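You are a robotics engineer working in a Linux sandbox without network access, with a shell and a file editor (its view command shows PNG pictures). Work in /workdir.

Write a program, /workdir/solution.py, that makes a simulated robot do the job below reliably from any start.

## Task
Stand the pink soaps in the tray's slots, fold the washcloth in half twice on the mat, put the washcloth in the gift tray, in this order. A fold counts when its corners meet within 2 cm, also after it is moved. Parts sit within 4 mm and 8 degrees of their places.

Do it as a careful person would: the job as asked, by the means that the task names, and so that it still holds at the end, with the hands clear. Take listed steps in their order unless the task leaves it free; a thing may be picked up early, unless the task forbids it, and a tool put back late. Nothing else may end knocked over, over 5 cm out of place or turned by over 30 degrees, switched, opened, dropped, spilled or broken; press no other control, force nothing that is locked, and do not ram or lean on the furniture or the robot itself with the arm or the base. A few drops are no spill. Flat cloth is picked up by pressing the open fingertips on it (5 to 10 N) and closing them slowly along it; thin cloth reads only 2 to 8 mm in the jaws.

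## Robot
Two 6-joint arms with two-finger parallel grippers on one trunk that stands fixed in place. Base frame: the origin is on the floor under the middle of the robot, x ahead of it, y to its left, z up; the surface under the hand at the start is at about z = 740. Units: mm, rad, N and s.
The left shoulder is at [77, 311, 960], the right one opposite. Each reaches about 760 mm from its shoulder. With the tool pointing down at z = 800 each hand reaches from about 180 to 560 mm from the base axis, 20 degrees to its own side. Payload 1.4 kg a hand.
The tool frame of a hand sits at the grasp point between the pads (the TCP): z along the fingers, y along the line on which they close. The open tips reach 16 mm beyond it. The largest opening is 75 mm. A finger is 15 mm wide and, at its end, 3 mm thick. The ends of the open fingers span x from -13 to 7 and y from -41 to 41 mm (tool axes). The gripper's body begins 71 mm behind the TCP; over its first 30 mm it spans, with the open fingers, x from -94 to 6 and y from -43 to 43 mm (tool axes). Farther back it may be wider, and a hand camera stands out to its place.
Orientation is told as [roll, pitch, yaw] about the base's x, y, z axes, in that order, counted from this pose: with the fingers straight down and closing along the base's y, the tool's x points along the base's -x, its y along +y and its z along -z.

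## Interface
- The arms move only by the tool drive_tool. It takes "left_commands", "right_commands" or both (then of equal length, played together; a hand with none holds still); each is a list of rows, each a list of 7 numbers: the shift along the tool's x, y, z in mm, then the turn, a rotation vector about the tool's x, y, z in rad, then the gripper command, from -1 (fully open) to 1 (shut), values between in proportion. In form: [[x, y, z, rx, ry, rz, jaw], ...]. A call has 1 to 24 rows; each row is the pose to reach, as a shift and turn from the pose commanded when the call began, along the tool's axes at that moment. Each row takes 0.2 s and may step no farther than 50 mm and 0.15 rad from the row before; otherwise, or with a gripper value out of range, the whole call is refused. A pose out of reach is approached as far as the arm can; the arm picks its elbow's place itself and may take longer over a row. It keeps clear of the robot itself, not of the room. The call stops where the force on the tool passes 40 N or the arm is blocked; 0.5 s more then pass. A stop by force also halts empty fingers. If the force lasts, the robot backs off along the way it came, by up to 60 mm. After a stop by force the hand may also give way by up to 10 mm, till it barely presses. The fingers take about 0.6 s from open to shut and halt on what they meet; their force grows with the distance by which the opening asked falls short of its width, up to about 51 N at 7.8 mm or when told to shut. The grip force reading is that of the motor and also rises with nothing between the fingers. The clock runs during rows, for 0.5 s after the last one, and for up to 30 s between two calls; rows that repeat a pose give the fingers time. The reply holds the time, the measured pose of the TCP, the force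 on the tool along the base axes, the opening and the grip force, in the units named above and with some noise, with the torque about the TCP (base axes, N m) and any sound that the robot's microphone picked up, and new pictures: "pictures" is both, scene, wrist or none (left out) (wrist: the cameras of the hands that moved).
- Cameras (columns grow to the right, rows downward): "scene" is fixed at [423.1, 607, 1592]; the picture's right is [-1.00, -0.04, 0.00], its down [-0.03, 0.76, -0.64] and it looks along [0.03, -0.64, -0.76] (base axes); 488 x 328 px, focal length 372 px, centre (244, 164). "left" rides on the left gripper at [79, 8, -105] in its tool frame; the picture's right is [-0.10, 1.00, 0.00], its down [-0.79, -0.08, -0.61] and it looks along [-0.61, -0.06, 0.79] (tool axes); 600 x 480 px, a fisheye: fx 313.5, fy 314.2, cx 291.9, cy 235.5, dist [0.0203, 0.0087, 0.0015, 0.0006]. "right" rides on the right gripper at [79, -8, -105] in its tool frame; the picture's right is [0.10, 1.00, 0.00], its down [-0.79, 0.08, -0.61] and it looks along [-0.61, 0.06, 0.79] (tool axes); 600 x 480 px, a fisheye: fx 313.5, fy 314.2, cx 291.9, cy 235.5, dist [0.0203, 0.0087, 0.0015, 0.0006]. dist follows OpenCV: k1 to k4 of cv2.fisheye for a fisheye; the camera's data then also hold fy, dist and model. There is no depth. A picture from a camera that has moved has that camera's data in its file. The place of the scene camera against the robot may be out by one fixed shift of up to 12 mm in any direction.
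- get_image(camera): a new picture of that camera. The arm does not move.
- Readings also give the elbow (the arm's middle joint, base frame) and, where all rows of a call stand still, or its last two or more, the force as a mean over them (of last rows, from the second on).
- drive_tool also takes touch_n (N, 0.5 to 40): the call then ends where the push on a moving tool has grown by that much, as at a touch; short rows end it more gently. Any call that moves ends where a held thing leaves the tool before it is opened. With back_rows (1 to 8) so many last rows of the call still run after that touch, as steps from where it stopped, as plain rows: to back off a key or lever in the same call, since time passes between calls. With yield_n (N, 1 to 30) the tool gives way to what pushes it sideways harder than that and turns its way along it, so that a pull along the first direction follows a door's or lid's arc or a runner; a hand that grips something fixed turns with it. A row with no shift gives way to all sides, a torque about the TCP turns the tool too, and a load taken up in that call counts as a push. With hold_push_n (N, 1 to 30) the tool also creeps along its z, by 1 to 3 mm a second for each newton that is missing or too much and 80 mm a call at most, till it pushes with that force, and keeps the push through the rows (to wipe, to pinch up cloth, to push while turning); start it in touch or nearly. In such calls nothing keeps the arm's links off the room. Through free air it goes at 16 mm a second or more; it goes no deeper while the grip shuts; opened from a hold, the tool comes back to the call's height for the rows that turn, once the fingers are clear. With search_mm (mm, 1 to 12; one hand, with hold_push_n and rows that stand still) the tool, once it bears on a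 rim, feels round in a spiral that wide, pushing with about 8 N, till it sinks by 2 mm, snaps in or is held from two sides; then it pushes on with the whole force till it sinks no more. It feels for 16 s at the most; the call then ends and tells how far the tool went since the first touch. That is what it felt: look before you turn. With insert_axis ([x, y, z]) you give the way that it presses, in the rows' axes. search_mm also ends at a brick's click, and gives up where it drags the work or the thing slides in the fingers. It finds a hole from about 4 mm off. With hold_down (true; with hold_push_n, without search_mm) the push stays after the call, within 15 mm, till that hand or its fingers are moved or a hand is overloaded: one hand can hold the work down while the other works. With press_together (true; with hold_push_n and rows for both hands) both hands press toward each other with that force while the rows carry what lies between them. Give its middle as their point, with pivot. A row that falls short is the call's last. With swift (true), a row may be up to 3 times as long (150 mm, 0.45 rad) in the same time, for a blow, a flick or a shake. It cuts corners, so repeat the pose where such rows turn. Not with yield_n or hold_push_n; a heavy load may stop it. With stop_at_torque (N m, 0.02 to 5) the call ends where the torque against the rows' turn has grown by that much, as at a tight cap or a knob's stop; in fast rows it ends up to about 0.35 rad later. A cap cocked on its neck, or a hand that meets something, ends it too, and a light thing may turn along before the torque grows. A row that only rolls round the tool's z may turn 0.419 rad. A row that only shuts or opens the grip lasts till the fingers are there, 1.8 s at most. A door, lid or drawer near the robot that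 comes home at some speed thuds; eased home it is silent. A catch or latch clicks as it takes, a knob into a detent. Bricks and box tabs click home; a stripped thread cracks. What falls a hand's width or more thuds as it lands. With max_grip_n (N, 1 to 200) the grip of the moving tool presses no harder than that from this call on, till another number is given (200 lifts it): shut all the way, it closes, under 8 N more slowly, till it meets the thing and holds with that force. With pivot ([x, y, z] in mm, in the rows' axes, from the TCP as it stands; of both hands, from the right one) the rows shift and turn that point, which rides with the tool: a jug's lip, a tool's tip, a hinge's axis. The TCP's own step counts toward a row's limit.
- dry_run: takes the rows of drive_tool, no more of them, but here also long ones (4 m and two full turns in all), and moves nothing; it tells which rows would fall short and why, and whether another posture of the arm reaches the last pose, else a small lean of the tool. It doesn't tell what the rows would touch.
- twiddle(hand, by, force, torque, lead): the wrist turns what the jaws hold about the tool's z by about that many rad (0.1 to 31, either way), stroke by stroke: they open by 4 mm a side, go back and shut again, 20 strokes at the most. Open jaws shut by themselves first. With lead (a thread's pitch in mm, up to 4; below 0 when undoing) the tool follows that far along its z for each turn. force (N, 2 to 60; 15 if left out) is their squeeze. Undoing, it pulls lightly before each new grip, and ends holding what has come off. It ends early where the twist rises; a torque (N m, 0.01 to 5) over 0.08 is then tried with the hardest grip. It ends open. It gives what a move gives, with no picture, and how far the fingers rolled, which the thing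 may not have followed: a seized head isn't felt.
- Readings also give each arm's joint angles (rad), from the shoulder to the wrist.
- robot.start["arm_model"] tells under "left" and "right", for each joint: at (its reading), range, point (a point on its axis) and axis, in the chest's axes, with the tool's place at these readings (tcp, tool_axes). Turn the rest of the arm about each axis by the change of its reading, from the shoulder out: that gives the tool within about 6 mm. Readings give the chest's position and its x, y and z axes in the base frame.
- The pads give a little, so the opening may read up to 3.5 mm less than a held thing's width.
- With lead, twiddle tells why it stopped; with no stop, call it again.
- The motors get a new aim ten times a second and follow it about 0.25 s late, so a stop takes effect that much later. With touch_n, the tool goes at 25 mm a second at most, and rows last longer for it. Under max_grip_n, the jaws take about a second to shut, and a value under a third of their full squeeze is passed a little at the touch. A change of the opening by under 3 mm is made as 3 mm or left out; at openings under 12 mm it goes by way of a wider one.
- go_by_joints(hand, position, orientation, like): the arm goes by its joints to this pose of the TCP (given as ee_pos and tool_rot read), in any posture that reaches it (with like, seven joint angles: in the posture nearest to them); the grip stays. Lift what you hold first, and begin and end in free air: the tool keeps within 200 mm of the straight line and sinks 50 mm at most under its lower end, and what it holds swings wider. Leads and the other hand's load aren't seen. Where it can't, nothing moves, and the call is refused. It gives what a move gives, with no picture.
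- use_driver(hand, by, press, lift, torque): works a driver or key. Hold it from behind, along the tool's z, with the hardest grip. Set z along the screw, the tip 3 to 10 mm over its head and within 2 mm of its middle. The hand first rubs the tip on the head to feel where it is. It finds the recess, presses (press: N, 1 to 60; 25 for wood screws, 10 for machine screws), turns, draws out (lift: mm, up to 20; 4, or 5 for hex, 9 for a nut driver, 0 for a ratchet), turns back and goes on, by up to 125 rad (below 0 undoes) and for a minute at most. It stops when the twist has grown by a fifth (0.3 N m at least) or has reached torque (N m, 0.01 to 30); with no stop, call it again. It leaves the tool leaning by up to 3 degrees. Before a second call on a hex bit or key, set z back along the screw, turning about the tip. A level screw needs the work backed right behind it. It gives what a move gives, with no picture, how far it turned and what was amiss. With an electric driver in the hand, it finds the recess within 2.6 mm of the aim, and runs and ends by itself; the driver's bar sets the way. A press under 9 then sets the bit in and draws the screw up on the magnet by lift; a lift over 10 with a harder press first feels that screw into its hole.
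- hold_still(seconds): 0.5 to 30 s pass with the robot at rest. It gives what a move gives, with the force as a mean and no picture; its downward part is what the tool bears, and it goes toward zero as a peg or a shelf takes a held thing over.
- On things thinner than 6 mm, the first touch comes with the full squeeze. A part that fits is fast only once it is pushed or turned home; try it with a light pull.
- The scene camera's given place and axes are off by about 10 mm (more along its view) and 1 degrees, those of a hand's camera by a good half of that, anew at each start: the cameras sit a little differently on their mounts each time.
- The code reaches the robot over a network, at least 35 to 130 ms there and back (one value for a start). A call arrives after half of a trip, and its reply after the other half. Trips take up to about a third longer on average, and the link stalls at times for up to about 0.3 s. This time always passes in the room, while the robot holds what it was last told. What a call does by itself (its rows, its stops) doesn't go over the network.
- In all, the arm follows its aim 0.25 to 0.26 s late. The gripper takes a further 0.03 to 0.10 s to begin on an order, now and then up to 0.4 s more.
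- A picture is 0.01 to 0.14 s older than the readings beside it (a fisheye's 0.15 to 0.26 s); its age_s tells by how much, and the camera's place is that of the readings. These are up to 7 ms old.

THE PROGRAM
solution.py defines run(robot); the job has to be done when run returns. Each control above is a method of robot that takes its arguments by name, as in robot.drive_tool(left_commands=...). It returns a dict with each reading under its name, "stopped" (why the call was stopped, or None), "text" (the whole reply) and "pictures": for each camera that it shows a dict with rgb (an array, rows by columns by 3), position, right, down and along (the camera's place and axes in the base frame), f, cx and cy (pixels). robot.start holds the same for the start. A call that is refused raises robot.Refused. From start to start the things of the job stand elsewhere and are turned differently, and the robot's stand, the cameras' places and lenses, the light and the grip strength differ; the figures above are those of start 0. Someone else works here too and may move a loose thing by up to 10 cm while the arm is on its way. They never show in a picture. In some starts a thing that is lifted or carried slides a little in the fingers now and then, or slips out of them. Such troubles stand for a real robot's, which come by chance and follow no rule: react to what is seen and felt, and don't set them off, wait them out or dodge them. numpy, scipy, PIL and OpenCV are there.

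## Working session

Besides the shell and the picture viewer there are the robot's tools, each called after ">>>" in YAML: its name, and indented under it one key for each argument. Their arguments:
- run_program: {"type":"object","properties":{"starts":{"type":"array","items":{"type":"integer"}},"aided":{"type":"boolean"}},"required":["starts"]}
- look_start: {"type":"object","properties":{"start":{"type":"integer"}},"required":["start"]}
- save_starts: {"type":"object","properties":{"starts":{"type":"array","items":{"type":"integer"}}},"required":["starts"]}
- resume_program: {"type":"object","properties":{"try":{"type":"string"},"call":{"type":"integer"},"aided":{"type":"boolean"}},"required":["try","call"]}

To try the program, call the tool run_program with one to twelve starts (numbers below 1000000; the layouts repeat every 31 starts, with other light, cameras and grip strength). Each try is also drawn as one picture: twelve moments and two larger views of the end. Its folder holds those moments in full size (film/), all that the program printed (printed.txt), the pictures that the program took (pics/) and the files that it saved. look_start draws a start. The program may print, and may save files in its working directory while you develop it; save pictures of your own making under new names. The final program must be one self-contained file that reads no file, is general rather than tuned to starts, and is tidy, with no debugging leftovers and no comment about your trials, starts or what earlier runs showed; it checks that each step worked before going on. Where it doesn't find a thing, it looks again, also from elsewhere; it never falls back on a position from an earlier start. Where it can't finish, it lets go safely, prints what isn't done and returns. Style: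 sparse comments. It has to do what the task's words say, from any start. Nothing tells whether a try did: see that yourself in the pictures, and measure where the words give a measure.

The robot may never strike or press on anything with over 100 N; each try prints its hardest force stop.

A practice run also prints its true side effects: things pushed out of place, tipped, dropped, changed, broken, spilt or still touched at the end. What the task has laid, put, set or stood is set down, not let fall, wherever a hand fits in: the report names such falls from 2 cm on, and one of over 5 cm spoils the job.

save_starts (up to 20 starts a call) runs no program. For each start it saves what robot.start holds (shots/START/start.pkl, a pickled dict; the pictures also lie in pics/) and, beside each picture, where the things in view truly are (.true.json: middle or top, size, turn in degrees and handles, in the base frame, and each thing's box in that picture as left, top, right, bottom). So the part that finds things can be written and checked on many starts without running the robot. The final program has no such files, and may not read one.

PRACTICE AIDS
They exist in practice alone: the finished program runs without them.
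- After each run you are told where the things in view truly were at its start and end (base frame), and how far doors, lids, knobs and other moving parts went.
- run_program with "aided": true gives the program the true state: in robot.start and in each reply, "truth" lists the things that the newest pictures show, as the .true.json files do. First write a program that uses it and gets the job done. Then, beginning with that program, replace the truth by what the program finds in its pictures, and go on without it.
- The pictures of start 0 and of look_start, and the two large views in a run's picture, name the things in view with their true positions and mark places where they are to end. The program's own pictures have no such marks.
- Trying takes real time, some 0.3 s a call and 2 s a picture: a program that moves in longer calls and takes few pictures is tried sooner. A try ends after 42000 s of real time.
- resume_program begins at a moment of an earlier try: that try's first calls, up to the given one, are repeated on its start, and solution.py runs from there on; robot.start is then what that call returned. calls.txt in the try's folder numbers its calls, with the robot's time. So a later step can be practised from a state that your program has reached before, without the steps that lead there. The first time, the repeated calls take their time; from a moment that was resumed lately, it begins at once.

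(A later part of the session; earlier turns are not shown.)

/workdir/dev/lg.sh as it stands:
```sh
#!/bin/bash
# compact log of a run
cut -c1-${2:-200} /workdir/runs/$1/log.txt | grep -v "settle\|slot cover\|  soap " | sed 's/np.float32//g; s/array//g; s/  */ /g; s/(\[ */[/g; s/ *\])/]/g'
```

>>> run_program:
  starts: [1,3,7,9,23,25]
  aided: true

```text
start 1: the program crashed; ended at 726 s after 399 calls; force stops 0; side effects: none; picture: runs/057_start1/film.png
truly, at the start (base frame, mm): gift tray middle [568.0, -210.0, 756.0], turned 105.0 degrees; guest soap middle [261.0, 250.0, 767.0], turned -158.0 degrees; guest soap middle [550.0, 205.0, 767.0], turned 149.0 degrees; guest soap middle [629.0, 141.0, 767.0], turned -44.0 degrees; guest soap middle [397.0, 220.0, 767.0], turned -118.0 degrees; washcloth middle [341.0, 23.0, 760.0], its own corners [[354.0, 25.0, 745.0], [429.0, -59.0, 745.0], [221.0, 30.0, 745.0], [346.0, 162.0, 746.0]], 40% lying open; mat top [388.0, 10.0, 742.0], turned -90.0 degrees; gift tray top [577.0, -243.0, 746.0], turned 105.0 degrees; brown mailer right front ear middle [270.0, 483.0, 741.0], turned to -0.0 degrees (shut 90.0, open 0.0); brown mailer right outer wall middle [347.0, 474.0, 741.0], turned to -0.0 degrees (shut 90.0, open 0.0); brown mailer right wall top middle [347.0, 443.0, 741.0], turned to -0.0 degrees (shut 90.0, open 0.0); brown mailer right inner wall middle [347.0, 413.0, 741.0], turned to -0.0 degrees (shut 90.0, open 0.0); brown mailer front wall middle [269.0, 590.0, 741.0], turned to 0.0 degrees (shut 90.0, open 0.0); brown mailer middle [347.0, 590.0, 741.0], turned -90.0 degrees; banded soap bar middle [348.0, 320.0, 755.0], turned -4.0 degrees; brown mailer right back ear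 middle [425.0, 483.0, 741.0], turned to 0.0 degrees (shut 90.0, open 0.0)
truly, at the end (base frame, mm): gift tray middle [569.0, -210.0, 757.0], turned 106.0 degrees; guest soap middle [615.0, -98.0, 774.0], turned 105.0 degrees; guest soap middle [567.0, -112.0, 774.0], turned 105.0 degrees; guest soap middle [519.0, -126.0, 774.0], turned -74.0 degrees; guest soap middle [470.0, -139.0, 774.0], turned 106.0 degrees; washcloth middle [591.0, -244.0, 759.0], its own corners [[532.0, -313.0, 754.0], [536.0, -306.0, 750.0], [521.0, -301.0, 774.0], [526.0, -312.0, 758.0]], 27% lying open; mat top [388.0, 10.0, 742.0], turned -90.0 degrees; gift tray top [578.0, -242.0, 747.0], turned 106.0 degrees; banded soap bar middle [348.0, 320.0, 755.0], turned -4.0 degrees
truly, parts that move: brown mailer right front ear turns from 90 (shut) to 0 (open) degrees: -0 at the start, -0 to -0 on the way, -0 at the end; brown mailer right outer wall turns from 90 (shut) to 0 (open) degrees: -0 at the start, -0 to -0 on the way, -0 at the end; brown mailer right wall top turns from 90 (shut) to 0 (open) degrees: -0 at the start, -0 to -0 on the way, -0 at the end; brown mailer right inner wall turns from 90 (shut) to 0 (open) degrees: -0 at the start, -0 to -0 on the way, -0 at the end; brown mailer front wall turns from 90 (shut) to 0 (open) degrees: 0 at the start, 0 to 0 on the way, 0 at the end; brown mailer right back ear turns from 90 (shut) to 0 (open) degrees: 0 at the start, 0 to 0 on the way, 0 at the end; brown mailer right lid wing turns from 90 (shut) to 0 (open) degrees: 0 at the start, 0 to 0 on the way, 0 at the end; brown mailer back wall turns from 90 (shut) to 0 (open) degrees: -0 at the start, -0 to -0 on the way, -0 at the end
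Traceback (most recent call last):
  File "solution.py", line 2363, in run
    cloth.run()
    ~~~~~~~~~^^
  File "solution.py", line 1972, in run
    if self.advance():
       ~~~~~~~~~~~~^^
  File "solution.py", line 1997, in advance
    elif self.lies_in_tray(outline):
         ~~~~~~~~~~~~~~~~~^^^^^^^^^
  File "solution.py", line 2011, in lies_in_tray
    local = to_local(self.soaps.tray, at_height(outline.contour, self.floor))
                                      ~~~~~~~~~^^^^^^^^^^^^^^^^^^^^^^^^^^^^^
  File "solution.py", line 97, in at_height
    return np.array([p[0], p[1], z], float)
           ~~~~~~~~^^^^^^^^^^^^^^^^^^^^^^^^
ValueError: setting an array element with a sequence. The requested array has an inhomogeneous shape after 1 dimensions. The detected shape was (3,) + inhomogeneous part.

start 3: the program crashed; ended at 1399 s after 812 calls; force stops 0; side effects: none; picture: runs/057_start3/film.png
truly, at the start (base frame, mm): gift tray middle [546.0, -293.0, 756.0], turned 122.0 degrees; guest soap middle [399.0, 190.0, 767.0], turned -114.0 degrees; guest soap middle [522.0, 168.0, 767.0], turned 6.0 degrees; guest soap middle [677.0, 191.0, 767.0], turned -10.0 degrees; guest soap middle [602.0, 160.0, 767.0], turned 48.0 degrees; washcloth middle [441.0, -27.0, 760.0], its own corners [[454.0, -25.0, 745.0], [529.0, -109.0, 745.0], [321.0, -20.0, 745.0], [446.0, 112.0, 746.0]], 40% lying open; mat top [488.0, -40.0, 742.0], turned -90.0 degrees; gift tray top [564.0, -321.0, 746.0], turned 122.0 degrees; brown mailer right front ear middle [369.0, 433.0, 741.0], turned to -0.0 degrees (shut 90.0, open 0.0); brown mailer front wall middle [368.0, 540.0, 741.0], turned to 0.0 degrees (shut 90.0, open 0.0); brown mailer right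 outer wall middle [447.0, 424.0, 741.0], turned to -0.0 degrees (shut 90.0, open 0.0); brown mailer right wall top middle [447.0, 393.0, 741.0], turned to -0.0 degrees (shut 90.0, open 0.0); brown mailer middle [447.0, 540.0, 741.0], turned -90.0 degrees; brown mailer right inner wall middle [447.0, 363.0, 741.0], turned to -0.0 degrees (shut 90.0, open 0.0); brown mailer left front ear middle [369.0, 647.0, 741.0], turned to -0.0 degrees (shut 90.0, open 0.0); banded soap bar middle [448.0, 270.0, 755.0], turned -4.0 degrees
truly, at the end (base frame, mm): gift tray middle [547.0, -294.0, 756.0], turned 122.0 degrees; guest soap middle [559.0, -174.0, 774.0], turned 122.0 degrees; guest soap middle [517.0, -201.0, 774.0], turned 122.0 degrees; guest soap middle [474.0, -225.0, 783.0], turned -58.0 degrees; guest soap middle [433.0, -255.0, 774.0], turned -58.0 degrees; washcloth middle [562.0, -311.0, 761.0], its own corners [[563.0, -389.0, 748.0], [549.0, -399.0, 752.0], [552.0, -400.0, 758.0], [545.0, -404.0, 773.0]], 25% lying open; mat top [488.0, -40.0, 742.0], turned -90.0 degrees; gift tray top [565.0, -322.0, 746.0], turned 122.0 degrees; brown mailer front wall middle [368.0, 540.0, 741.0], turned to 0.0 degrees (shut 90.0, open 0.0); brown mailer right wall top middle [447.0, 393.0, 741.0], turned to -0.0 degrees (shut 90.0, open 0.0); brown mailer right inner wall middle [447.0, 363.0, 741.0], turned to -0.0 degrees (shut 90.0, open 0.0); brown mailer right outer wall middle [447.0, 424.0, 741.0], turned to -0.0 degrees (shut 90.0, open 0.0); banded soap bar middle [448.0, 270.0, 755.0], turned -4.0 degrees; brown mailer middle [447.0, 540.0, 741.0], turned -90.0 degrees; brown mailer back wall middle [526.0, 540.0, 741.0], turned to -0.0 degrees (shut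 90.0, open 0.0); brown mailer left outer wall middle [447.0, 656.0, 741.0], turned to -0.0 degrees (shut 90.0, open 0.0)
truly, parts that move: brown mailer right front ear turns from 90 (shut) to 0 (open) degrees: -0 at the start, -0 to -0 on the way, -0 at the end; brown mailer front wall turns from 90 (shut) to 0 (open) degrees: 0 at the start, 0 to 0 on the way, 0 at the end; brown mailer right outer wall turns from 90 (shut) to 0 (open) degrees: -0 at the start, -0 to -0 on the way, -0 at the end; brown mailer right wall top turns from 90 (shut) to 0 (open) degrees: -0 at the start, -0 to -0 on the way, -0 at the end; brown mailer right inner wall turns from 90 (shut) to 0 (open) degrees: -0 at the start, -0 to -0 on the way, -0 at the end; brown mailer left front ear turns from 90 (shut) to 0 (open) degrees: -0 at the start, -0 to -0 on the way, -0 at the end; brown mailer right back ear turns from 90 (shut) to 0 (open) degrees: 0 at the start, 0 to 0 on the way, 0 at the end; brown mailer right lid wing turns from 90 (shut) to 0 (open) degrees: 0 at the start, 0 to 0 on the way, 0 at the end
Traceback (most recent call last):
  File "solution.py", line 2363, in run
    cloth.run()
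    ~~~~~~~~~^^
  File "solution.py", line 1972, in run
    if self.advance():
       ~~~~~~~~~~~~^^
  File "solution.py", line 1997, in advance
    elif self.lies_in_tray(outline):
         ~~~~~~~~~~~~~~~~~^^^^^^^^^
  File "solution.py", line 2011, in lies_in_tray
    local = to_local(self.soaps.tray, at_height(outline.contour, self.floor))
                                      ~~~~~~~~~^^^^^^^^^^^^^^^^^^^^^^^^^^^^^
  File "solution.py", line 97, in at_height
    return np.array([p[0], p[1], z], float)
           ~~~~~~~~^^^^^^^^^^^^^^^^^^^^^^^^
ValueError: setting an array element with a sequence. The requested array has an inhomogeneous shape after 1 dimensions. The detected shape was (3,) + inhomogeneous part.

start 7: the program crashed; ended at 682 s after 404 calls; force stops 0; side effects: none; picture: runs/057_start7/film.png
truly, at the start (base frame, mm): gift tray middle [449.0, -356.0, 756.0], turned 75.0 degrees; guest soap middle [344.0, 201.0, 767.0], turned 61.0 degrees; guest soap middle [479.0, 119.0, 767.0], turned 144.0 degrees; guest soap middle [377.0, 120.0, 767.0], turned -49.0 degrees; guest soap middle [700.0, 112.0, 767.0], turned -26.0 degrees; washcloth middle [374.0, -91.0, 757.0], its own corners [[392.0, -96.0, 744.0], [461.0, -188.0, 745.0], [288.0, -112.0, 677.0], [361.0, 46.0, 746.0]], 39% lying open; mat top [488.0, -90.0, 742.0], turned -90.0 degrees; gift tray top [441.0, -389.0, 746.0], turned 75.0 degrees; brown mailer right front ear middle [370.0, 383.0, 741.0], turned to -0.0 degrees (shut 90.0, open 0.0); brown mailer front wall middle [369.0, 490.0, 741.0], turned to 0.0 degrees (shut 90.0, open 0.0); brown mailer right outer wall middle [447.0, 374.0, 741.0], turned to -0.0 degrees (shut 90.0, open 0.0); brown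 mailer middle [447.0, 490.0, 741.0], turned -90.0 degrees; brown mailer right wall top middle [447.0, 343.0, 741.0], turned to -0.0 degrees (shut 90.0, open 0.0); brown mailer left front ear middle [370.0, 597.0, 741.0], turned to -0.0 degrees (shut 90.0, open 0.0); brown mailer right inner wall middle [447.0, 313.0, 741.0], turned to -0.0 degrees (shut 90.0, open 0.0); brown mailer left outer wall middle [447.0, 606.0, 741.0], turned to -0.0 degrees (shut 90.0, open 0.0)
truly, at the end (base frame, mm): gift tray middle [449.0, -356.0, 756.0], turned 75.0 degrees; guest soap middle [540.0, -277.0, 799.0], turned 74.0 degrees; guest soap middle [448.0, -260.0, 774.0], turned 75.0 degrees; guest soap middle [497.0, -271.0, 774.0], turned -105.0 degrees; guest soap middle [400.0, -246.0, 774.0], turned 75.0 degrees; washcloth middle [442.0, -393.0, 760.0], its own corners [[356.0, -420.0, 753.0], [355.0, -423.0, 759.0], [363.0, -427.0, 770.0], [361.0, -421.0, 748.0]], 25% lying open; mat top [488.0, -90.0, 742.0], turned -90.0 degrees; gift tray top [440.0, -389.0, 746.0], turned 75.0 degrees; brown mailer right front ear middle [370.0, 383.0, 741.0], turned to -0.0 degrees (shut 90.0, open 0.0); brown mailer front wall middle [369.0, 490.0, 741.0], turned to 0.0 degrees (shut 90.0, open 0.0); brown mailer middle [447.0, 490.0, 741.0], turned -90.0 degrees; brown mailer left front ear middle [370.0, 597.0, 741.0], turned to -0.0 degrees (shut 90.0, open 0.0); banded soap bar middle [448.0, 220.0, 755.0], turned -4.0 degrees; brown mailer left outer wall middle [447.0, 606.0, 741.0], turned to -0.0 degrees (shut 90.0, open 0.0); brown mailer left inner wall middle [447.0, 667.0, 741.0], turned to -0.0 degrees (shut 90.0, open 0.0); brown mailer left back ear middle [525.0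, 597.0, 741.0], turned to 0.0 degrees (shut 90.0, open 0.0)
truly, parts that move: brown mailer right front ear turns from 90 (shut) to 0 (open) degrees: -0 at the start, -0 to -0 on the way, -0 at the end; brown mailer front wall turns from 90 (shut) to 0 (open) degrees: 0 at the start, 0 to 0 on the way, 0 at the end; brown mailer right outer wall turns from 90 (shut) to 0 (open) degrees: -0 at the start, -0 to -0 on the way, -0 at the end; brown mailer right wall top turns from 90 (shut) to 0 (open) degrees: -0 at the start, -0 to -0 on the way, -0 at the end; brown mailer left front ear turns from 90 (shut) to 0 (open) degrees: -0 at the start, -0 to -0 on the way, -0 at the end; brown mailer right inner wall turns from 90 (shut) to 0 (open) degrees: -0 at the start, -0 to -0 on the way, -0 at the end; brown mailer left outer wall turns from 90 (shut) to 0 (open) degrees: -0 at the start, -0 to -0 on the way, -0 at the end; brown mailer right back ear turns from 90 (shut) to 0 (open) degrees: 0 at the start, 0 to 0 on the way, 0 at the end
Traceback (most recent call last):
  File "solution.py", line 2363, in run
    cloth.run()
    ~~~~~~~~~^^
  File "solution.py", line 1972, in run
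    if self.advance():
       ~~~~~~~~~~~~^^
  File "solution.py", line 1997, in advance
    elif self.lies_in_tray(outline):
         ~~~~~~~~~~~~~~~~~^^^^^^^^^
  File "solution.py", line 2011, in lies_in_tray
    local = to_local(self.soaps.tray, at_height(outline.contour, self.floor))
                                      ~~~~~~~~~^^^^^^^^^^^^^^^^^^^^^^^^^^^^^
  File "solution.py", line 97, in at_height
    return np.array([p[0], p[1], z], float)
           ~~~~~~~~^^^^^^^^^^^^^^^^^^^^^^^^
ValueError: setting an array element with a sequence. The requested array has an inhomogeneous shape after 1 dimensions. The detected shape was (3,) + inhomogeneous part.

start 9: the program crashed; ended at 757 s after 443 calls; force stops 0; side effects: none; picture: runs/057_start9/film.png
truly, at the start (base frame, mm): gift tray middle [561.0, -225.0, 756.0], turned -8.0 degrees; guest soap middle [346.0, 241.0, 767.0], turned -136.0 degrees; guest soap middle [629.0, 297.0, 767.0], turned 1.0 degrees; guest soap middle [443.0, 223.0, 767.0], turned 157.0 degrees; guest soap middle [528.0, 237.0, 767.0], turned 45.0 degrees; washcloth middle [441.0, 23.0, 760.0], its own corners [[454.0, 25.0, 745.0], [529.0, -59.0, 745.0], [321.0, 30.0, 745.0], [446.0, 162.0, 746.0]], 40% lying open; mat top [488.0, 10.0, 742.0], turned -90.0 degrees; gift tray top [527.0, -220.0, 746.0], turned -8.0 degrees; brown mailer right front ear middle [370.0, 483.0, 741.0], turned to -0.0 degrees (shut 90.0, open 0.0); brown mailer front wall middle [369.0, 590.0, 741.0], turned to 0.0 degrees (shut 90.0, open 0.0); brown mailer right outer wall middle [447.0, 474.0, 741.0], turned to -0.0 degrees (shut 90.0, open 0.0); brown mailer right wall top middle [447.0, 443.0, 741.0], turned to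 -0.0 degrees (shut 90.0, open 0.0); brown mailer right inner wall middle [447.0, 413.0, 741.0], turned to -0.0 degrees (shut 90.0, open 0.0); brown mailer middle [447.0, 590.0, 741.0], turned -90.0 degrees; banded soap bar middle [448.0, 320.0, 755.0], turned -4.0 degrees; brown mailer left front ear middle [370.0, 697.0, 741.0], turned to -0.0 degrees (shut 90.0, open 0.0)
truly, at the end (base frame, mm): gift tray middle [560.0, -225.0, 756.0], turned -8.0 degrees; guest soap middle [663.0, -164.0, 774.0], turned 171.0 degrees; guest soap middle [643.0, -311.0, 772.0], turned -8.0 degrees; guest soap middle [656.0, -214.0, 773.0], turned 172.0 degrees; guest soap middle [649.0, -263.0, 773.0], turned -8.0 degrees; washcloth middle [533.0, -213.0, 759.0], its own corners [[467.0, -274.0, 759.0], [463.0, -277.0, 753.0], [470.0, -268.0, 749.0], [464.0, -268.0, 766.0]], 26% lying open; mat top [488.0, 10.0, 742.0], turned -90.0 degrees; gift tray top [527.0, -220.0, 746.0], turned -8.0 degrees; brown mailer right front ear middle [370.0, 483.0, 741.0], turned to -0.0 degrees (shut 90.0, open 0.0); banded soap bar middle [448.0, 320.0, 755.0], turned -4.0 degrees; brown mailer right inner wall middle [447.0, 413.0, 741.0], turned to -0.0 degrees (shut 90.0, open 0.0); brown mailer right wall top middle [447.0, 443.0, 741.0], turned to -0.0 degrees (shut 90.0, open 0.0); brown mailer right outer wall middle [447.0, 474.0, 741.0], turned to -0.0 degrees (shut 90.0, open 0.0); brown mailer front wall middle [369.0, 590.0, 741.0], turned to 0.0 degrees (shut 90.0, open 0.0); brown mailer middle [447.0, 590.0, 741.0], turned -90.0 degrees; brown mailer right back ear middle [525.0, 482.0, 741.0], turned to 0.0 degrees (shut 90.0, open 0.0)
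truly, parts that move: brown mailer right front ear turns from 90 (shut) to 0 (open) degrees: -0 at the start, -0 to -0 on the way, -0 at the end; brown mailer front wall turns from 90 (shut) to 0 (open) degrees: 0 at the start, 0 to 0 on the way, 0 at the end; brown mailer right outer wall turns from 90 (shut) to 0 (open) degrees: -0 at the start, -0 to -0 on the way, -0 at the end; brown mailer right wall top turns from 90 (shut) to 0 (open) degrees: -0 at the start, -0 to -0 on the way, -0 at the end; brown mailer right inner wall turns from 90 (shut) to 0 (open) degrees: -0 at the start, -0 to -0 on the way, -0 at the end; brown mailer left front ear turns from 90 (shut) to 0 (open) degrees: -0 at the start, -0 to -0 on the way, -0 at the end; brown mailer right back ear turns from 90 (shut) to 0 (open) degrees: 0 at the start, 0 to 0 on the way, 0 at the end; brown mailer right lid wing turns from 90 (shut) to 0 (open) degrees: 0 at the start, 0 to 0 on the way, 0 at the end
Traceback (most recent call last):
  File "solution.py", line 2363, in run
    cloth.run()
    ~~~~~~~~~^^
  File "solution.py", line 1972, in run
    if self.advance():
       ~~~~~~~~~~~~^^
  File "solution.py", line 1997, in advance
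    elif self.lies_in_tray(outline):
         ~~~~~~~~~~~~~~~~~^^^^^^^^^
  File "solution.py", line 2011, in lies_in_tray
    local = to_local(self.soaps.tray, at_height(outline.contour, self.floor))
                                      ~~~~~~~~~^^^^^^^^^^^^^^^^^^^^^^^^^^^^^
  File "solution.py", line 97, in at_height
    return np.array([p[0], p[1], z], float)
           ~~~~~~~~^^^^^^^^^^^^^^^^^^^^^^^^
ValueError: setting an array element with a sequence. The requested array has an inhomogeneous shape after 1 dimensions. The detected shape was (3,) + inhomogeneous part.

start 23: the program crashed; ended at 680 s after 376 calls; force stops 0; side effects: none; picture: runs/057_start23/film.png
truly, at the start (base frame, mm): gift tray middle [444.0, -362.0, 755.0], turned -12.0 degrees; guest soap middle [330.0, 185.0, 767.0], turned -45.0 degrees; guest soap middle [649.0, 193.0, 767.0], turned -167.0 degrees; guest soap middle [431.0, 194.0, 767.0], turned -149.0 degrees; guest soap middle [549.0, 229.0, 767.0], turned 155.0 degrees; washcloth middle [347.0, -43.0, 760.0], its own corners [[359.0, -48.0, 745.0], [433.0, -132.0, 745.0], [230.0, -48.0, 718.0], [353.0, 99.0, 746.0]], 42% lying open; mat top [438.0, -40.0, 742.0], turned -90.0 degrees; gift tray top [411.0, -355.0, 745.0], turned -12.0 degrees; brown mailer right front ear middle [319.0, 433.0, 741.0], turned to -0.0 degrees (shut 90.0, open 0.0); brown mailer front wall middle [318.0, 540.0, 741.0], turned to 0.0 degrees (shut 90.0, open 0.0); brown mailer right outer wall middle [397.0, 424.0, 741.0], turned to -0.0 degrees (shut 90.0, open 0.0); brown mailer right wall top middle [397.0, 393.0, 741.0], turned to -0.0 degrees (shut 90.0, open 0.0); brown mailer right inner wall middle [397.0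, 363.0, 741.0], turned to -0.0 degrees (shut 90.0, open 0.0); brown mailer middle [397.0, 540.0, 741.0], turned -90.0 degrees; brown mailer right back ear middle [475.0, 433.0, 741.0], turned to 0.0 degrees (shut 90.0, open 0.0); brown mailer left front ear middle [319.0, 647.0, 741.0], turned to -0.0 degrees (shut 90.0, open 0.0)
truly, at the end (base frame, mm): gift tray middle [442.0, -361.0, 755.0], turned -11.0 degrees; guest soap middle [519.0, -453.0, 772.0], turned 168.0 degrees; guest soap middle [529.0, -404.0, 772.0], turned 168.0 degrees; guest soap middle [549.0, -307.0, 772.0], turned 168.0 degrees; guest soap middle [539.0, -355.0, 772.0], turned 168.0 degrees; washcloth middle [412.0, -353.0, 760.0], its own corners [[360.0, -286.0, 750.0], [353.0, -278.0, 759.0], [363.0, -280.0, 768.0], [372.0, -285.0, 748.0]], 25% lying open; mat top [438.0, -40.0, 742.0], turned -90.0 degrees; gift tray top [409.0, -355.0, 745.0], turned -11.0 degrees; brown mailer right front ear middle [319.0, 433.0, 741.0], turned to -0.0 degrees (shut 90.0, open 0.0); brown mailer right wall top middle [397.0, 393.0, 741.0], turned to -0.0 degrees (shut 90.0, open 0.0); brown mailer right outer wall middle [397.0, 424.0, 741.0], turned to -0.0 degrees (shut 90.0, open 0.0); brown mailer right inner wall middle [397.0, 363.0, 741.0], turned to -0.0 degrees (shut 90.0, open 0.0); banded soap bar middle [398.0, 270.0, 755.0], turned -4.0 degrees
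truly, parts that move: brown mailer right front ear turns from 90 (shut) to 0 (open) degrees: -0 at the start, -0 to -0 on the way, -0 at the end; brown mailer front wall turns from 90 (shut) to 0 (open) degrees: 0 at the start, 0 to 0 on the way, 0 at the end; brown mailer right outer wall turns from 90 (shut) to 0 (open) degrees: -0 at the start, -0 to -0 on the way, -0 at the end; brown mailer right wall top turns from 90 (shut) to 0 (open) degrees: -0 at the start, -0 to -0 on the way, -0 at the end; brown mailer right inner wall turns from 90 (shut) to 0 (open) degrees: -0 at the start, -0 to -0 on the way, -0 at the end; brown mailer right back ear turns from 90 (shut) to 0 (open) degrees: 0 at the start, 0 to 0 on the way, 0 at the end; brown mailer left front ear turns from 90 (shut) to 0 (open) degrees: -0 at the start, -0 to -0 on the way, -0 at the end; brown mailer right lid wing turns from 90 (shut) to 0 (open) degrees: 0 at the start, 0 to 0 on the way, 0 at the end
Traceback (most recent call last):
  File "solution.py", line 2363, in run
    cloth.run()
    ~~~~~~~~~^^
  File "solution.py", line 1972, in run
    if self.advance():
       ~~~~~~~~~~~~^^
  File "solution.py", line 1997, in advance
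    elif self.lies_in_tray(outline):
         ~~~~~~~~~~~~~~~~~^^^^^^^^^
  File "solution.py", line 2011, in lies_in_tray
    local = to_local(self.soaps.tray, at_height(outline.contour, self.floor))
                                      ~~~~~~~~~^^^^^^^^^^^^^^^^^^^^^^^^^^^^^
  File "solution.py", line 97, in at_height
    return np.array([p[0], p[1], z], float)
           ~~~~~~~~^^^^^^^^^^^^^^^^^^^^^^^^
ValueError: setting an array element with a sequence. The requested array has an inhomogeneous shape after 1 dimensions. The detected shape was (3,) + inhomogeneous part.

start 25: the program crashed; ended at 950 s after 556 calls; force stops 0; side effects: none; picture: runs/057_start25/film.png
truly, at the start (base frame, mm): gift tray middle [478.0, -289.0, 756.0], turned -24.0 degrees; guest soap middle [294.0, 168.0, 767.0], turned -49.0 degrees; guest soap middle [386.0, 183.0, 767.0], turned -81.0 degrees; guest soap middle [293.0, 261.0, 767.0], turned -173.0 degrees; guest soap middle [676.0, 75.0, 767.0], turned -151.0 degrees; washcloth middle [371.0, -41.0, 761.0], its own corners [[387.0, -41.0, 745.0], [457.0, -125.0, 745.0], [238.0, -54.0, 741.0], [387.0, 92.0, 746.0]], 42% lying open; mat top [438.0, -40.0, 742.0], turned -90.0 degrees; gift tray top [447.0, -275.0, 746.0], turned -24.0 degrees; banded soap bar middle [398.0, 270.0, 755.0], turned -4.0 degrees; brown mailer right inner wall middle [397.0, 363.0, 741.0], turned to -0.0 degrees (shut 90.0, open 0.0); brown mailer right wall top middle [397.0, 393.0, 741.0], turned to -0.0 degrees (shut 90.0, open 0.0); brown mailer right front ear middle [319.0, 433.0, 741.0], turned to -0.0 degrees (shut 90.0, open 0.0); brown mailer right outer wall middle [397.0, 424.0, 741.0], turned to -0.0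 degrees (shut 90.0, open 0.0); brown mailer right back ear middle [475.0, 433.0, 741.0], turned to 0.0 degrees (shut 90.0, open 0.0)
truly, at the end (base frame, mm): gift tray middle [478.0, -289.0, 756.0], turned -24.0 degrees; guest soap middle [593.0, -260.0, 774.0], turned 156.0 degrees; guest soap middle [573.0, -306.0, 773.0], turned 155.0 degrees; guest soap middle [553.0, -350.0, 773.0], turned 156.0 degrees; guest soap middle [532.0, -396.0, 772.0], turned 155.0 degrees; washcloth middle [440.0, -279.0, 759.0], its own corners [[368.0, -316.0, 749.0], [356.0, -318.0, 753.0], [362.0, -333.0, 762.0], [360.0, -315.0, 772.0]], 28% lying open; mat top [438.0, -40.0, 742.0], turned -90.0 degrees; gift tray top [447.0, -275.0, 746.0], turned -24.0 degrees; brown mailer right front ear middle [319.0, 433.0, 741.0], turned to -0.0 degrees (shut 90.0, open 0.0); brown mailer right wall top middle [397.0, 393.0, 741.0], turned to -0.0 degrees (shut 90.0, open 0.0); brown mailer right outer wall middle [397.0, 424.0, 741.0], turned to -0.0 degrees (shut 90.0, open 0.0); brown mailer right inner wall middle [397.0, 363.0, 741.0], turned to -0.0 degrees (shut 90.0, open 0.0); brown mailer front wall middle [318.0, 540.0, 741.0], turned to 0.0 degrees (shut 90.0, open 0.0); banded soap bar middle [398.0, 270.0, 755.0], turned -4.0 degrees; brown mailer middle [397.0, 540.0, 741.0], turned -90.0 degrees
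truly, parts that move: brown mailer right inner wall turns from 90 (shut) to 0 (open) degrees: -0 at the start, -0 to -0 on the way, -0 at the end; brown mailer right wall top turns from 90 (shut) to 0 (open) degrees: -0 at the start, -0 to -0 on the way, -0 at the end; brown mailer right front ear turns from 90 (shut) to 0 (open) degrees: -0 at the start, -0 to -0 on the way, -0 at the end; brown mailer right outer wall turns from 90 (shut) to 0 (open) degrees: -0 at the start, -0 to -0 on the way, -0 at the end; brown mailer right back ear turns from 90 (shut) to 0 (open) degrees: 0 at the start, 0 to 0 on the way, 0 at the end; brown mailer front wall turns from 90 (shut) to 0 (open) degrees: 0 at the start, 0 to 0 on the way, 0 at the end; brown mailer right lid wing turns from 90 (shut) to 0 (open) degrees: 0 at the start, 0 to 0 on the way, 0 at the end; brown mailer back wall turns from 90 (shut) to 0 (open) degrees: -0 at the start, -0 to -0 on the way, -0 at the end
Traceback (most recent call last):
  File "solution.py", line 2363, in run
    cloth.run()
    ~~~~~~~~~^^
  File "solution.py", line 1972, in run
    if self.advance():
       ~~~~~~~~~~~~^^
  File "solution.py", line 1997, in advance
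    elif self.lies_in_tray(outline):
         ~~~~~~~~~~~~~~~~~^^^^^^^^^
  File "solution.py", line 2011, in lies_in_tray
    local = to_local(self.soaps.tray, at_height(outline.contour, self.floor))
                                      ~~~~~~~~~^^^^^^^^^^^^^^^^^^^^^^^^^^^^^
  File "solution.py", line 97, in at_height
    return np.array([p[0], p[1], z], float)
           ~~~~~~~~^^^^^^^^^^^^^^^^^^^^^^^^
ValueError: setting an array element with a sequence. The requested array has an inhomogeneous shape after 1 dimensions. The detected shape was (3,) + inhomogeneous part.
```

```bash
cd /workdir; cat src/d_soaps.py
```

```text
# ---------------------------------------------------------------- planning the soaps' ways

HOVER = 60.0
SOAP_GRIP_N = 30
GRASP_KINDS = [(across, lean) for across in (0, 1) for lean in np.radians(np.arange(-50, 66, 5))]
STANDING_TWINS = rot_z(np.array([0, np.pi]))
LYING_TWINS = np.array([rot_y(a) @ twin for a in np.arange(4) * np.pi / 2 for twin in STANDING_TWINS])
NO_LOAD = np.zeros((0, 3))


def grasp_on_soap(across, lean):
    """The tool's pose in the soap's frame, with the fingers on its broad faces or across its width."""
    R = hand_turn(across * np.pi / 2, lean)
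    return np.array([0, 0, 20.0]) - 9 * R[:, 2] * [1, 1, 0], R


def grasp_width(across):
    return 2 * SOAP_HALF[1 - across]


def slot_pose(tray, index):
    """Where a soap is when it stands in a slot."""
    return compose(tray, (np.array([SLOT_X, SLOT_YS[index], TRAY_FLOOR + SOAP_HALF[2]]), np.eye(3)))


def tray_box(tray):
    return Box(compose(tray, (UP * TRAY_HEIGHT / 2, np.eye(3))), [*TRAY_HALF, TRAY_HEIGHT / 2])


def grasp_costs(rig, arm, places, twins, grasp, width, things):
    """How awkward a grasp is at each twin of each place of a soap."""
    p, R = np.array([place[0] for place in places]), np.array([place[1] for place in places])
    pose = compose((p[:, None], R[:, None] @ twins), grasp)
    low, high = (arm.joints(shifted(pose, z * UP)) for z in (0, HOVER))
    margin = np.minimum(joint_margin(low), joint_margin(high))
    costs, fine = np.full(margin.shape, np.inf), margin > 0.04
    if fine.any():
        centres, radii = arm.body(low[fine], width + 20, NO_LOAD)
        room = np.minimum(rig.room((centres + np.where(radii > 0, 0, 9)[:, None] * UP, radii), things),
                          rig.room(arm.body(high[fine], width + 20, NO_LOAD), things))
        cost = 0.6 * np.arccos(-grasp[1][2, 2]) ** 2 + 8 * np.maximum(0.3 - margin[fine], 0) + 0.4 * np.maximum(9 - room, 0)
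        costs[fine] = np.where(room > 3, cost + width / 300, np.inf)
    return costs


def resting_places(mat, things):
    """Free, level places on the bench where a soap can be stood on its way."""
    places = []
    for x, y in itertools.product(np.arange(-130, 240, 35), np.arange(-400, 300, 35)):
        centre, edge = to_world(mat, [x, y, 0]), max(abs(x), abs(y)) - MAT_HALF
        if abs(edge) > 32 and all(thing.gap(at_height(centre, 750)) > 52 for thing in things):
            centre[2] = (MAT_Z if edge < 0 else TABLE_Z) + SOAP_HALF[2]
            places += [(centre, rot_z(yaw)) for yaw in np.arange(6) * np.pi / 6]
    return places


class Ways:
    """The easiest ways into one slot, straight or by standing a soap down and taking it anew."""

    def __init__(self, rig, slot, things):
        self.rig, self.things = rig, things
        self.places = [slot] + resting_places(rig.mat, things)
        self.grasps = [(arm, grasp_on_soap(*kind), grasp_width(kind[0])) for arm in rig.arms for kind in GRASP_KINDS]
        costs = np.array([grasp_costs(rig, arm, self.places, STANDING_TWINS, *rest, things).min(1) for arm, *rest in self.grasps])
        self.from_place = np.r_[0.0, np.full(len(self.places) - 1, np.inf)]
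        for _ in range(3):
            self.from_place[1:] = 2.0 + (costs[:, 1:] + (costs + self.from_place).min(1)[:, None]).min(0)
        self.from_grasp = (costs + self.from_place).min(1)

    def pick(self, soap, things, blocked):
        """The whole cost, the arm, the twin of the soap's pose, the grasp on that and its width. Poses like the blocked ones cost more."""
        twins = STANDING_TWINS if abs(soap[1][2, 1]) < 0.7 else LYING_TWINS
        costs = np.array([grasp_costs(self.rig, arm, [soap], twins, *rest, things)[0] for arm, *rest in self.grasps])
        costs += self.from_grasp[:, None]
        turns = soap[1] @ twins @ np.array([grasp[1] for _, grasp, _ in self.grasps])[:, None]
        for p, R in blocked:
            costs += 3 * (norm(p - soap[0]) < 60) * ((turns * R).sum((-1, -2)) > 2.3)
        index, twin = np.unravel_index(costs.argmin(), costs.shape)
        arm, grasp, width = self.grasps[index]
        return costs.min(), arm, (soap[0], soap[1] @ twins[twin]), grasp, width

    def place(self, arm, grasp, width):
        """Where to stand a soap that is held so, and whether that is the slot; None if nowhere."""
        costs = grasp_costs(self.rig, arm, self.places, STANDING_TWINS, grasp, width, self.things) + np.minimum(self.from_place, 50)[:, None]
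        index, twin = np.unravel_index(costs.argmin(), costs.shape)
        centre, R = self.places[index]
        return ((centre, R @ STANDING_TWINS[twin]), index == 0) if np.isfinite(costs.min()) else None


# ---------------------------------------------------------------- the soaps

SLOT_DEPTH = TRAY_HEIGHT - TRAY_FLOOR
SLOT_SEARCH = [(0, 0), (0, 0), (2.5, 0), (-2.5, 0), (0, 2), (0, -2), (5, 0), (-5, 0), (2.5, 2), (-2.5, -2), (2.5, -2), (-2.5, 2)]


class Soaps:
    """Stands the soaps in the tray's slots."""

    def __init__(self, rig):
        self.rig = rig
        self.tray, self.filled, self.loose, self.heaps = None, [], [], []
        self.held = self.grasp = self.pattern = self.scene = None
        self.blocked = []

    def run(self):
        surprises = 0
        self.take_stock()
        while len(self.filled) < len(SLOT_YS):
            try:
                self.advance()
                if len(self.filled) == len(SLOT_YS):
                    self.inspect_tray()
            except Surprise as surprise:
                note('SURPRISE', surprise)  #dev
                surprises += 1
                if surprises > 14:
                    raise Trouble(str(surprise))
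                self.take_stock()

    def things(self, without=None):
        soaps = [slot_pose(self.tray, i) for i in self.filled] + [soap for soap in self.loose if soap is not without]
        return [tray_box(self.tray)] + self.heaps + [Box(soap, SOAP_HALF) for soap in soaps]

    def inspect_tray(self):
        """Find the tray and which of its slots are filled; gives the views taken."""
        rig = self.rig
        rig.park(*rig.arms)
        self.scene = rig.scene_view()
        views = [self.scene]
        first = find_tray(views, self.tray, self.filled)
        spots = [pose[0] for pose in (first and first.pose, self.tray) if pose]
        for spot in spots + [to_world(rig.mat, [x, -290, 0]) for x in (0, 150, -100)]:
            close = rig.look(rig.right, at_height(spot, 765), 320, 3, 140)
            views += close
            fit = find_tray(close, self.tray, self.filled) if close else None
            keep_views('tray', views, fit and fit.pose)  #dev
            if fit:
                snap_fit('tray', fit, 260, 1)  #dev
                self.tray = fit.pose
                self.filled = [i for i in range(len(SLOT_YS)) if self.slot_is_filled(close, i)]
                note('tray', show_pose(self.tray), fit.support, fit.in_sight, self.filled)  #dev
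                rig.park(rig.right)
                return views
        raise Trouble("the tray was not found")

    def check_tray(self):
        """Inspect the tray if the scene camera shows wood in other places than it did."""
        views, points = (self.scene, self.rig.scene_view()), Grid(self.tray[0], 220, 4).points(TABLE_Z + TRAY_HEIGHT / 2)
        clear = np.all([view.look_up(view.open * view.lit * (1 - view.yellow()), points) > 0.9 for view in views], axis=0)
        before, now = (view.look_up(view.wood(), points) for view in views)
        changed = ndimage.binary_opening(clear & (np.abs(now - before) > 0.7), iterations=1)
        note('  tray?', changed.sum(), (clear & (before > 0.5)).sum())  #dev
        if changed.sum() > 150:
            self.inspect_tray()

    def slot_is_filled(self, views, index):
        soap = slot_pose(self.tray, index)
        points = to_world(soap, np.array(list(itertools.product((-20, 0, 20), (-7, 7), (8, 22)))))[None]
        cover = hull(views, [soap_mask(view, norm(view.pose[0] - soap[0])) for view in views], points, 0.5).mean()
        note('  slot cover', index, cover)  #dev
        return cover > 0.65

    def take_stock(self):
        rig = self.rig
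        views = self.inspect_tray()
        wanted = len(SLOT_YS) - len(self.filled) - (self.held is not None)
        outlooks = [(rig.left, -80, 270), (rig.left, 90, 260), (rig.left, 0, 60), (rig.right, 120, -60), (rig.right, -80, -200), (rig.left, 0, 420)]
        for count, (arm, x, y) in enumerate(outlooks):
            rig.park(rig.other(arm))
            views += rig.look(arm, to_world(rig.mat, [x, y, 20]), 330, 2, 110)
            if count:
                self.loose = [soap for soap in find_soaps(views) if all(norm(soap[0] - slot_pose(self.tray, i)[0]) > 20 for i in self.filled)]
                if len(self.loose) >= wanted:
                    break
        keep_views('stock', views, self.tray, self.loose)  #dev
        self.heaps = [find_heap(views, [view.yellow() for view in views], 785),
                      find_heap(views, [without_holes(view.green() * view.open) for view in views], 772)]
        note('heaps', [int(h.mask.sum() * 25) for h in self.heaps])  #dev

    def advance(self):
        """Bring one soap into a slot, or a step nearer to it."""
        rig = self.rig
        if not self.loose and self.held is None:
            raise Surprise("no more soaps were found")
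        empty = [i for i in range(len(SLOT_YS)) if i not in self.filled]
        for slot in sorted(empty, key=lambda i: -norm(slot_pose(self.tray, i)[0] - arm_base(-1))):
            ways = Ways(rig, slot_pose(self.tray, slot), self.things())
            if self.held is not None:
                break
            picks = [ways.pick(soap, self.things(soap), self.blocked) for soap in self.loose]
            best = int(np.argmin([pick[0] for pick in picks]))
            if np.isfinite(picks[best][0]):
                note('PICK slot', slot, picks[best][0], picks[best][1].name, show_pose(picks[best][2]), picks[best][4], np.degrees(np.arccos(-picks[best][3][1][2, 2])))  #dev
                self.loose.pop(best)
                self.take(*picks[best][1:])
                ways.things = self.things()
                break
        else:
            raise Trouble("no soap can be brought to the slots that are still empty")
        arm, width, in_hand = self.held
        target = ways.place(arm, inverse(in_hand), width) or ways.place(arm, self.grasp, width)
        if target is None:
            raise Trouble("there is nowhere to stand the soap that is held")
        note('PLACE', show_pose(target[0]), target[1])  #dev
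        if target[1]:
            self.insert(target[0], slot)
        else:
            self.stand_down(target[0])

    def take(self, arm, soap, grasp, width):
        rig = self.rig
        rig.park(rig.other(arm))
        rig.swing({arm: arm.joints(shifted(compose(soap, grasp), HOVER * UP))}, {arm: width + 20})
        view = rig.view(arm)
        fit = fit_resting_soap([view], soap, 4, (14, 9, 6, 4, 3, 3))
        keep_views('hover', [view], soap)  #dev
        if fit is None or norm(fit.pose[0] - soap[0]) > 12:
            raise Surprise("a soap is no longer where it was")
        note('hover', diff(fit.pose, soap), fit.support, fit.in_sight, fit.cover)  #dev
        soap = fit.pose
        pose = compose(soap, grasp)
        rig.settle({arm: shifted(pose, 32 * UP)}, 1.5)
        if not rig.follow({arm: [pose]}, 14) or arm.pose[0][2] > pose[0][2] + 9:
            self.blocked.append(pose)
            self.withdraw(arm, pose)
            raise Surprise("the fingers met something on the way to a soap")
        rig.stay([arm], 6, {arm: [0] * 6}, max_grip_n=SOAP_GRIP_N)
        note('gripped', arm.width, diff(arm.pose, pose))  #dev
        if abs(arm.width - width + 1) > 4:
            rig.stay([arm], 3, {arm: min(arm.width + 20, FULL_OPENING)})
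            self.withdraw(arm, pose)
            raise Surprise("the fingers missed a soap")
        close = rig.view(arm)
        keep_views('closed', [close], arm.pose, soap, grasp)  #dev
        guess = Pattern(view, soap).follow(close, compose(arm.pose, self.squared(compose(inverse(arm.pose), soap), grasp)), arm.pose[1], turns=False)
        fit = Fit([close.unmasked()], soap_model, guess, [0.7, 0.5, 0.7, 0.003, 0.004, 0.003], (4, 3, 3), arm.pose[1])
        note('in hand', diff(fit.pose, soap), fit.support)  #dev
        self.grasp, self.pattern = grasp, Pattern(close, fit.pose)
        self.hold(arm, width, compose(inverse(arm.pose), fit.pose))
        self.withdraw(arm, pose)
        self.check_grip()

    @staticmethod
    def squared(in_hand, grasp):
        """A soap's pose in the hand once the fingers have centred it and turned it to their faces."""
        ideal = inverse(grasp)[1]
        return in_hand[0] * [1, 0, 1], rot_y(rotvec(in_hand[1] @ ideal.T)[1]) @ ideal

    def hold(self, arm, width, in_hand):
        self.held, arm.load = (arm, width, in_hand), Box(in_hand, SOAP_HALF).corners()

    def withdraw(self, arm, pose):
        self.rig.follow({arm: [shifted(pose, HOVER * UP)]}, 18, pushes={arm: np.zeros(3)})

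    def check_grip(self):
        arm, width, _ = self.held
        if abs(arm.width - width + 1) > 4:
            self.held, arm.load = None, NO_LOAD
            self.rig.stay([arm], 3, {arm: FULL_OPENING})
            raise Surprise("a soap slipped out of the fingers")

    def measure_held(self):
        """Look at the soap in the hand; gives the view."""
        self.check_grip()
        arm, width, in_hand = self.held
        view = self.rig.view(arm)
        keep_views('over', [view], arm.pose, in_hand, self.tray)  #dev
        self.hold(arm, width, compose(inverse(arm.pose), self.pattern.follow(view, compose(arm.pose, in_hand), arm.pose[1])))
        return view

    def hover_over(self, target):
        """Carry the soap over a place and look at both."""
        arm, _, in_hand = self.held
        self.rig.swing({arm: arm.joints(shifted(compose(target, inverse(in_hand)), HOVER * UP))})
        return self.measure_held()

    def let_go(self, pose):
        arm, width, _ = self.held
        self.rig.stay([arm], 4, {arm: width + 14}, {arm: np.zeros(3)})
        self.held, arm.load = None, NO_LOAD
        self.withdraw(arm, pose)

    def stand_down(self, target):
        rig, arm = self.rig, self.held[0]
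        view = self.hover_over(target)
        around = Grid(target[0], 30, 3).points(TABLE_Z + 2)
        if view.look_up((1 - view.plain()) * view.lit * view.open, around).mean() > 0.2:
            raise Surprise("something lies where a soap was to be stood")
        pose = compose(target, inverse(self.held[2]))
        rig.follow({arm: [shifted(pose, 10 * UP)]}, 18)
        rig.follow({arm: [pose]}, 6, pushes={arm: -2.5 * UP})
        soap = compose(arm.pose, self.held[2])
        note('stood', diff(soap, target))  #dev
        self.let_go(pose)
        self.loose.append((at_height(soap[0], target[0][2]), rot_z(heading(soap[1][:, 0]))))

    def give_up(self):
        """Stand a soap that is still held on a free place."""
        if self.held is not None:
            arm, width, in_hand = self.held
            places = resting_places(self.rig.mat, self.things())
            costs = grasp_costs(self.rig, arm, places, STANDING_TWINS, inverse(in_hand), width, self.things())
            index, twin = np.unravel_index(costs.argmin(), costs.shape)
            if np.isfinite(costs.min()):
                self.stand_down((places[index][0], places[index][1] @ STANDING_TWINS[twin]))

    def insert(self, target, slot):
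        rig, (arm, width, _) = self.rig, self.held
        model = functools.partial(tray_model, filled=self.filled)
        for offset in SLOT_SEARCH:
            view = self.hover_over(target)
            fit = Fit([view], model, self.tray, [4, 4, 1.5, 0.005, 0.005, 0.02], (10, 6, 4, 3, 3))
            snap_fit('slot', fit, False, 1)  #dev
            note('slot', offset, diff(fit.pose, self.tray), fit.support, fit.in_sight)  #dev
            if fit.support < max(25, 0.25 * fit.in_sight):
                raise Surprise("the tray is no longer where it was")
            place = compose(compose(fit.pose, compose(inverse(self.tray), target)), (np.array([*offset, 0.0]), np.eye(3)))
            pose = compose(place, inverse(self.held[2]))
            rig.settle({arm: shifted(pose, (SLOT_DEPTH + 5) * UP)}, 0.7, 4)
            entered = rig.follow({arm: [shifted(pose, (SLOT_DEPTH - 12) * UP)]}, 6) and arm.pose[0][2] < pose[0][2] + SLOT_DEPTH - 5.5
            note('entering', diff(compose(arm.pose, self.held[2]), place), arm.force)  #dev
            if entered and rig.follow({arm: [pose]}, 6, pushes={arm: -3 * UP}) and arm.pose[0][2] < pose[0][2] + 5:
                note('seated', diff(compose(arm.pose, self.held[2]), place), arm.force)  #dev
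                self.check_grip()
                self.let_go(pose)
                view = rig.view(arm)
                keep_views('released', [view], arm.pose, place)  #dev
                if not self.slot_is_filled([view], slot):
                    raise Surprise("a soap did not stay in its slot")
                soap = self.pattern.follow(view, place, arm.pose[1], above=5)
                if soap[0][2] < place[0][2] + 6:
                    self.filled.append(slot)
                    return
                note('SITS HIGH')  #dev
                self.take(arm, soap, self.grasp, width)
            else:
                self.withdraw(arm, pose)
        raise Surprise("a soap does not go into its slot")
```

```bash
cd /workdir && dev/lg.sh 057_start7 220 | sed -n '1,/SOAPS DONE/p' | cut -c1-220 | tail -70
```

```text
[70 120s] PLACE [ 550.03 -284.71 775.41 75.15] True
[72 124s] pattern [-0.98 0.07 -1.97 0. -0.54 -0. ] 0.98 1735
[72 124s] slot (0, 0) [-1.5 3.98 -1.22 0.53 0.1 -0.11] 225 249
[75 129s] entering [ 0.49 0.85 26.11 0.11 -0.11 -0.19] [ 1.9 -1.1 7.7]
[78 133s] pattern [ 0.11 0.13 0.14 -0. 0.11 0. ] 0.99 1745
[78 133s] slot (0, 0) [-0.08 1.91 -1.53 0.31 0.2 0.02] 228 251
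[81 138s] entering [-0.73 -0.94 12.85 0.04 0.21 -0.03] [-0.5 -0.8 0.3]
[82 139s] seated [-1.67 -0.61 1.61 -0.07 0.46 -0.06] [-4.1 0.1 3.2]
[85 142s] pattern [ 0.49 -0.74 6.51 0. -2.73 0. ] 0.72 730
[85 142s] SITS HIGH
[87 144s] hover [-4.24 0.33 -0.84 -0.08 0. -1.15] 103 214 0.88
[90 149s] gripped 23.60 [-1.39 -0.59 1.75 0.19 -0.11 -0.12]
[91 149s] pattern [-7.07 -0.44 -0.63 0. 0. 0. ] 0.75 2591
[91 149s] in hand [-7.22 -2.23 -1.89 -0.17 0.07 -0.02] 44
[94 153s] pattern [ -2.2 -0.28 -21.57 -0. 0.26 -0. ] 0.76 2243
[94 153s] slot (2.5, 0) [-0.25 3.53 -2.07 0.35 0.3 0.07] 223 246
[99 162s] entering [ 0.5 0.09 18.87 -0.09 -0.06 -0.12] [ 1.8 -1.7 4.7]
[103 167s] pattern [ 2.56 0.29 -7.48 -0. 1.12 -0. ] 0.79 2243
[103 167s] slot (-2.5, 0) [ 1.06 2.07 -1.55 0.26 0.02 0.1 ] 220 241
[105 170s] entering [ 0.11 -0.19 12.96 -0.01 0.11 -0.17] [-0.7 0.2 0.8]
[109 176s] pattern [ 2.23 -0.15 -2.3 -0. 0.82 -0. ] 0.79 2243
[109 176s] slot (0, 2) [-0.83 2.69 -1.45 0.35 0.28 0.01] 220 242
[111 179s] entering [ 0.03 0.4 13.23 0.08 -0.1 0.21] [-4. -0.8 0.5]
[112 180s] seated [-1.14 2.41 4.8 0.35 0.22 -0.13] [ 2.4 -1.1 8.3]
[115 183s] SURPRISE a soap did not stay in its slot
[124 201s] tray [ 454.38 -356.76 742.29 75.54] 624 1089 [0]
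[133 221s] heaps [29850, 5550]
[133 221s] PICK slot 1 0.51 right [377.33 123.19 766.43 -49.77] 54.00 20.00
[136 233s] hover [-3. 2.1 0.24 -0.02 -0.01 0.01] 170 214 0.95
[139 239s] gripped 53.60 [ 0.76 0.39 0.75 -0.04 -0.08 0.1 ]
[140 239s] pattern [ 0.09 -0.83 1.05 0. 0. 0. ] 0.95 5192
[140 239s] in hand [-0.27 -1.33 1.4 -0.06 0.03 -0.08] 145
[141 242s] PLACE [ 502.26 -272.3 774.82 -104.46] True
[143 245s] pattern [-0.2 -0.2 0.3 0.2 0. -0. ] 0.98 4311
[143 245s] slot (0, 0) [ 1.4 2.23 -0.32 -0.22 0.2 -0.04] 142 145
[147 252s] entering [-0.67 0.39 14.08 0.29 0.06 -0.16] [-1.7 -0.8 0.8]
[148 254s] seated [ 0.03 0.1 -0.61 0.08 -0.02 -0.22] [-3.6 -0.5 4.5]
[151 257s] pattern [-0.75 1.76 -2.37 -2.15 0.01 -0. ] 0.82 2254
[151 257s] PICK slot 2 0.81 right [481.43 122.77 766.18 -36.57] 54.00 35.00
[153 262s] hover [-2.23 1.24 1.12 -0.01 -0.03 0.09] 137 214 0.99
[156 267s] gripped 53.60 [-0.82 -0.44 0.61 0.08 -0.23 0.04]
[157 267s] pattern [ 0.21 -1.12 0.95 0. 0. 0. ] 0.95 3481
[157 267s] in hand [ 0.65 -1.44 1.1 0.03 0.06 -0.09] 161
[158 270s] PLACE [ 453.85 -259.82 775.25 -104.46] True
[160 273s] pattern [ 0.02 0.65 -2.73 1.64 0. 0. ] 0.98 3068
[160 273s] slot (0, 0) [ 0.19 2.79 -0.6 -0.43 0.34 -0.33] 146 147
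[165 282s] entering [-0.88 0.55 13.78 0.1 0.1 -0.06] [-0.1 0.1 1. ]
[166 283s] seated [-0.3 0.16 -0.07 0.09 -0.07 -0.21] [-1.5 -0.5 4.7]
[169 286s] pattern [-0.99 0.33 0.67 0.66 -0. -0. ] 0.93 1004
[169 286s] PICK slot 3 3.38 left [702.38 116.73 765.91 -26.56] 24.00 50.00
[172 294s] hover [ 2.97 0.87 0.7 0.17 -0.01 0.7 ] 86 183 1.00
[176 302s] gripped 23.60 [ 1.68 -0.89 1.78 -0.18 -0.23 0.36]
[177 302s] pattern [-2.12 -1.23 0.69 0. 0. 0. ] 0.97 1422
[177 302s] in hand [-3.05 -1.57 2.42 0.34 0.07 0.2 ] 98
[178 304s] PLACE [359.43 142. 767. 30. ] False
[180 308s] pattern [-0.53 0.89 0.4 -0. -0.5 -0. ] 0.98 1333
[182 310s] stood [-0.55 2.32 -1.14 0.39 0.16 -0.13]
[184 314s] PICK slot 3 0.31 right [357.8 143.73 767. 29.87] 24.00 20.00
[187 322s] hover [ 2.37 3.3 0.85 -0.03 0.01 0.04] 187 214 1.00
[190 328s] gripped 23.60 [ 0.46 -0.91 1.44 0.28 -0.05 -0. ]
[191 328s] pattern [-1.16 -0.51 0.78 0. 0. 0. ] 0.86 3422
[191 328s] in hand [-1.89 -1.49 1.41 -0.27 -0.03 -0.06] 109
[192 330s] PLACE [ 405.43 -247.34 775.68 75.54] True
[194 334s] pattern [-0.26 0.64 -5.24 -0. -3.76 -0. ] 0.92 2542
[194 334s] slot (0, 0) [ 2.26 0.84 -0.88 -0.26 0.01 0.43] 42 89
[198 341s] entering [ 0. -0.43 13.96 -0.03 -0.02 -0.2 ] [-0.1 -0.2 1.2]
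[199 343s] seated [-0.27 1.03 0.34 0.16 0.06 -0.13] [ 0.1 -0.9 4.2]
[202 346s] pattern [ 1.27 0.67 2.22 -0. -1.23 0.01] 0.72 1527
[211 367s] tray [ 453.9 -355.95 741.79 75.45] 225 497 [0, 1, 2, 3]
[212 370s] SOAPS DONE
```

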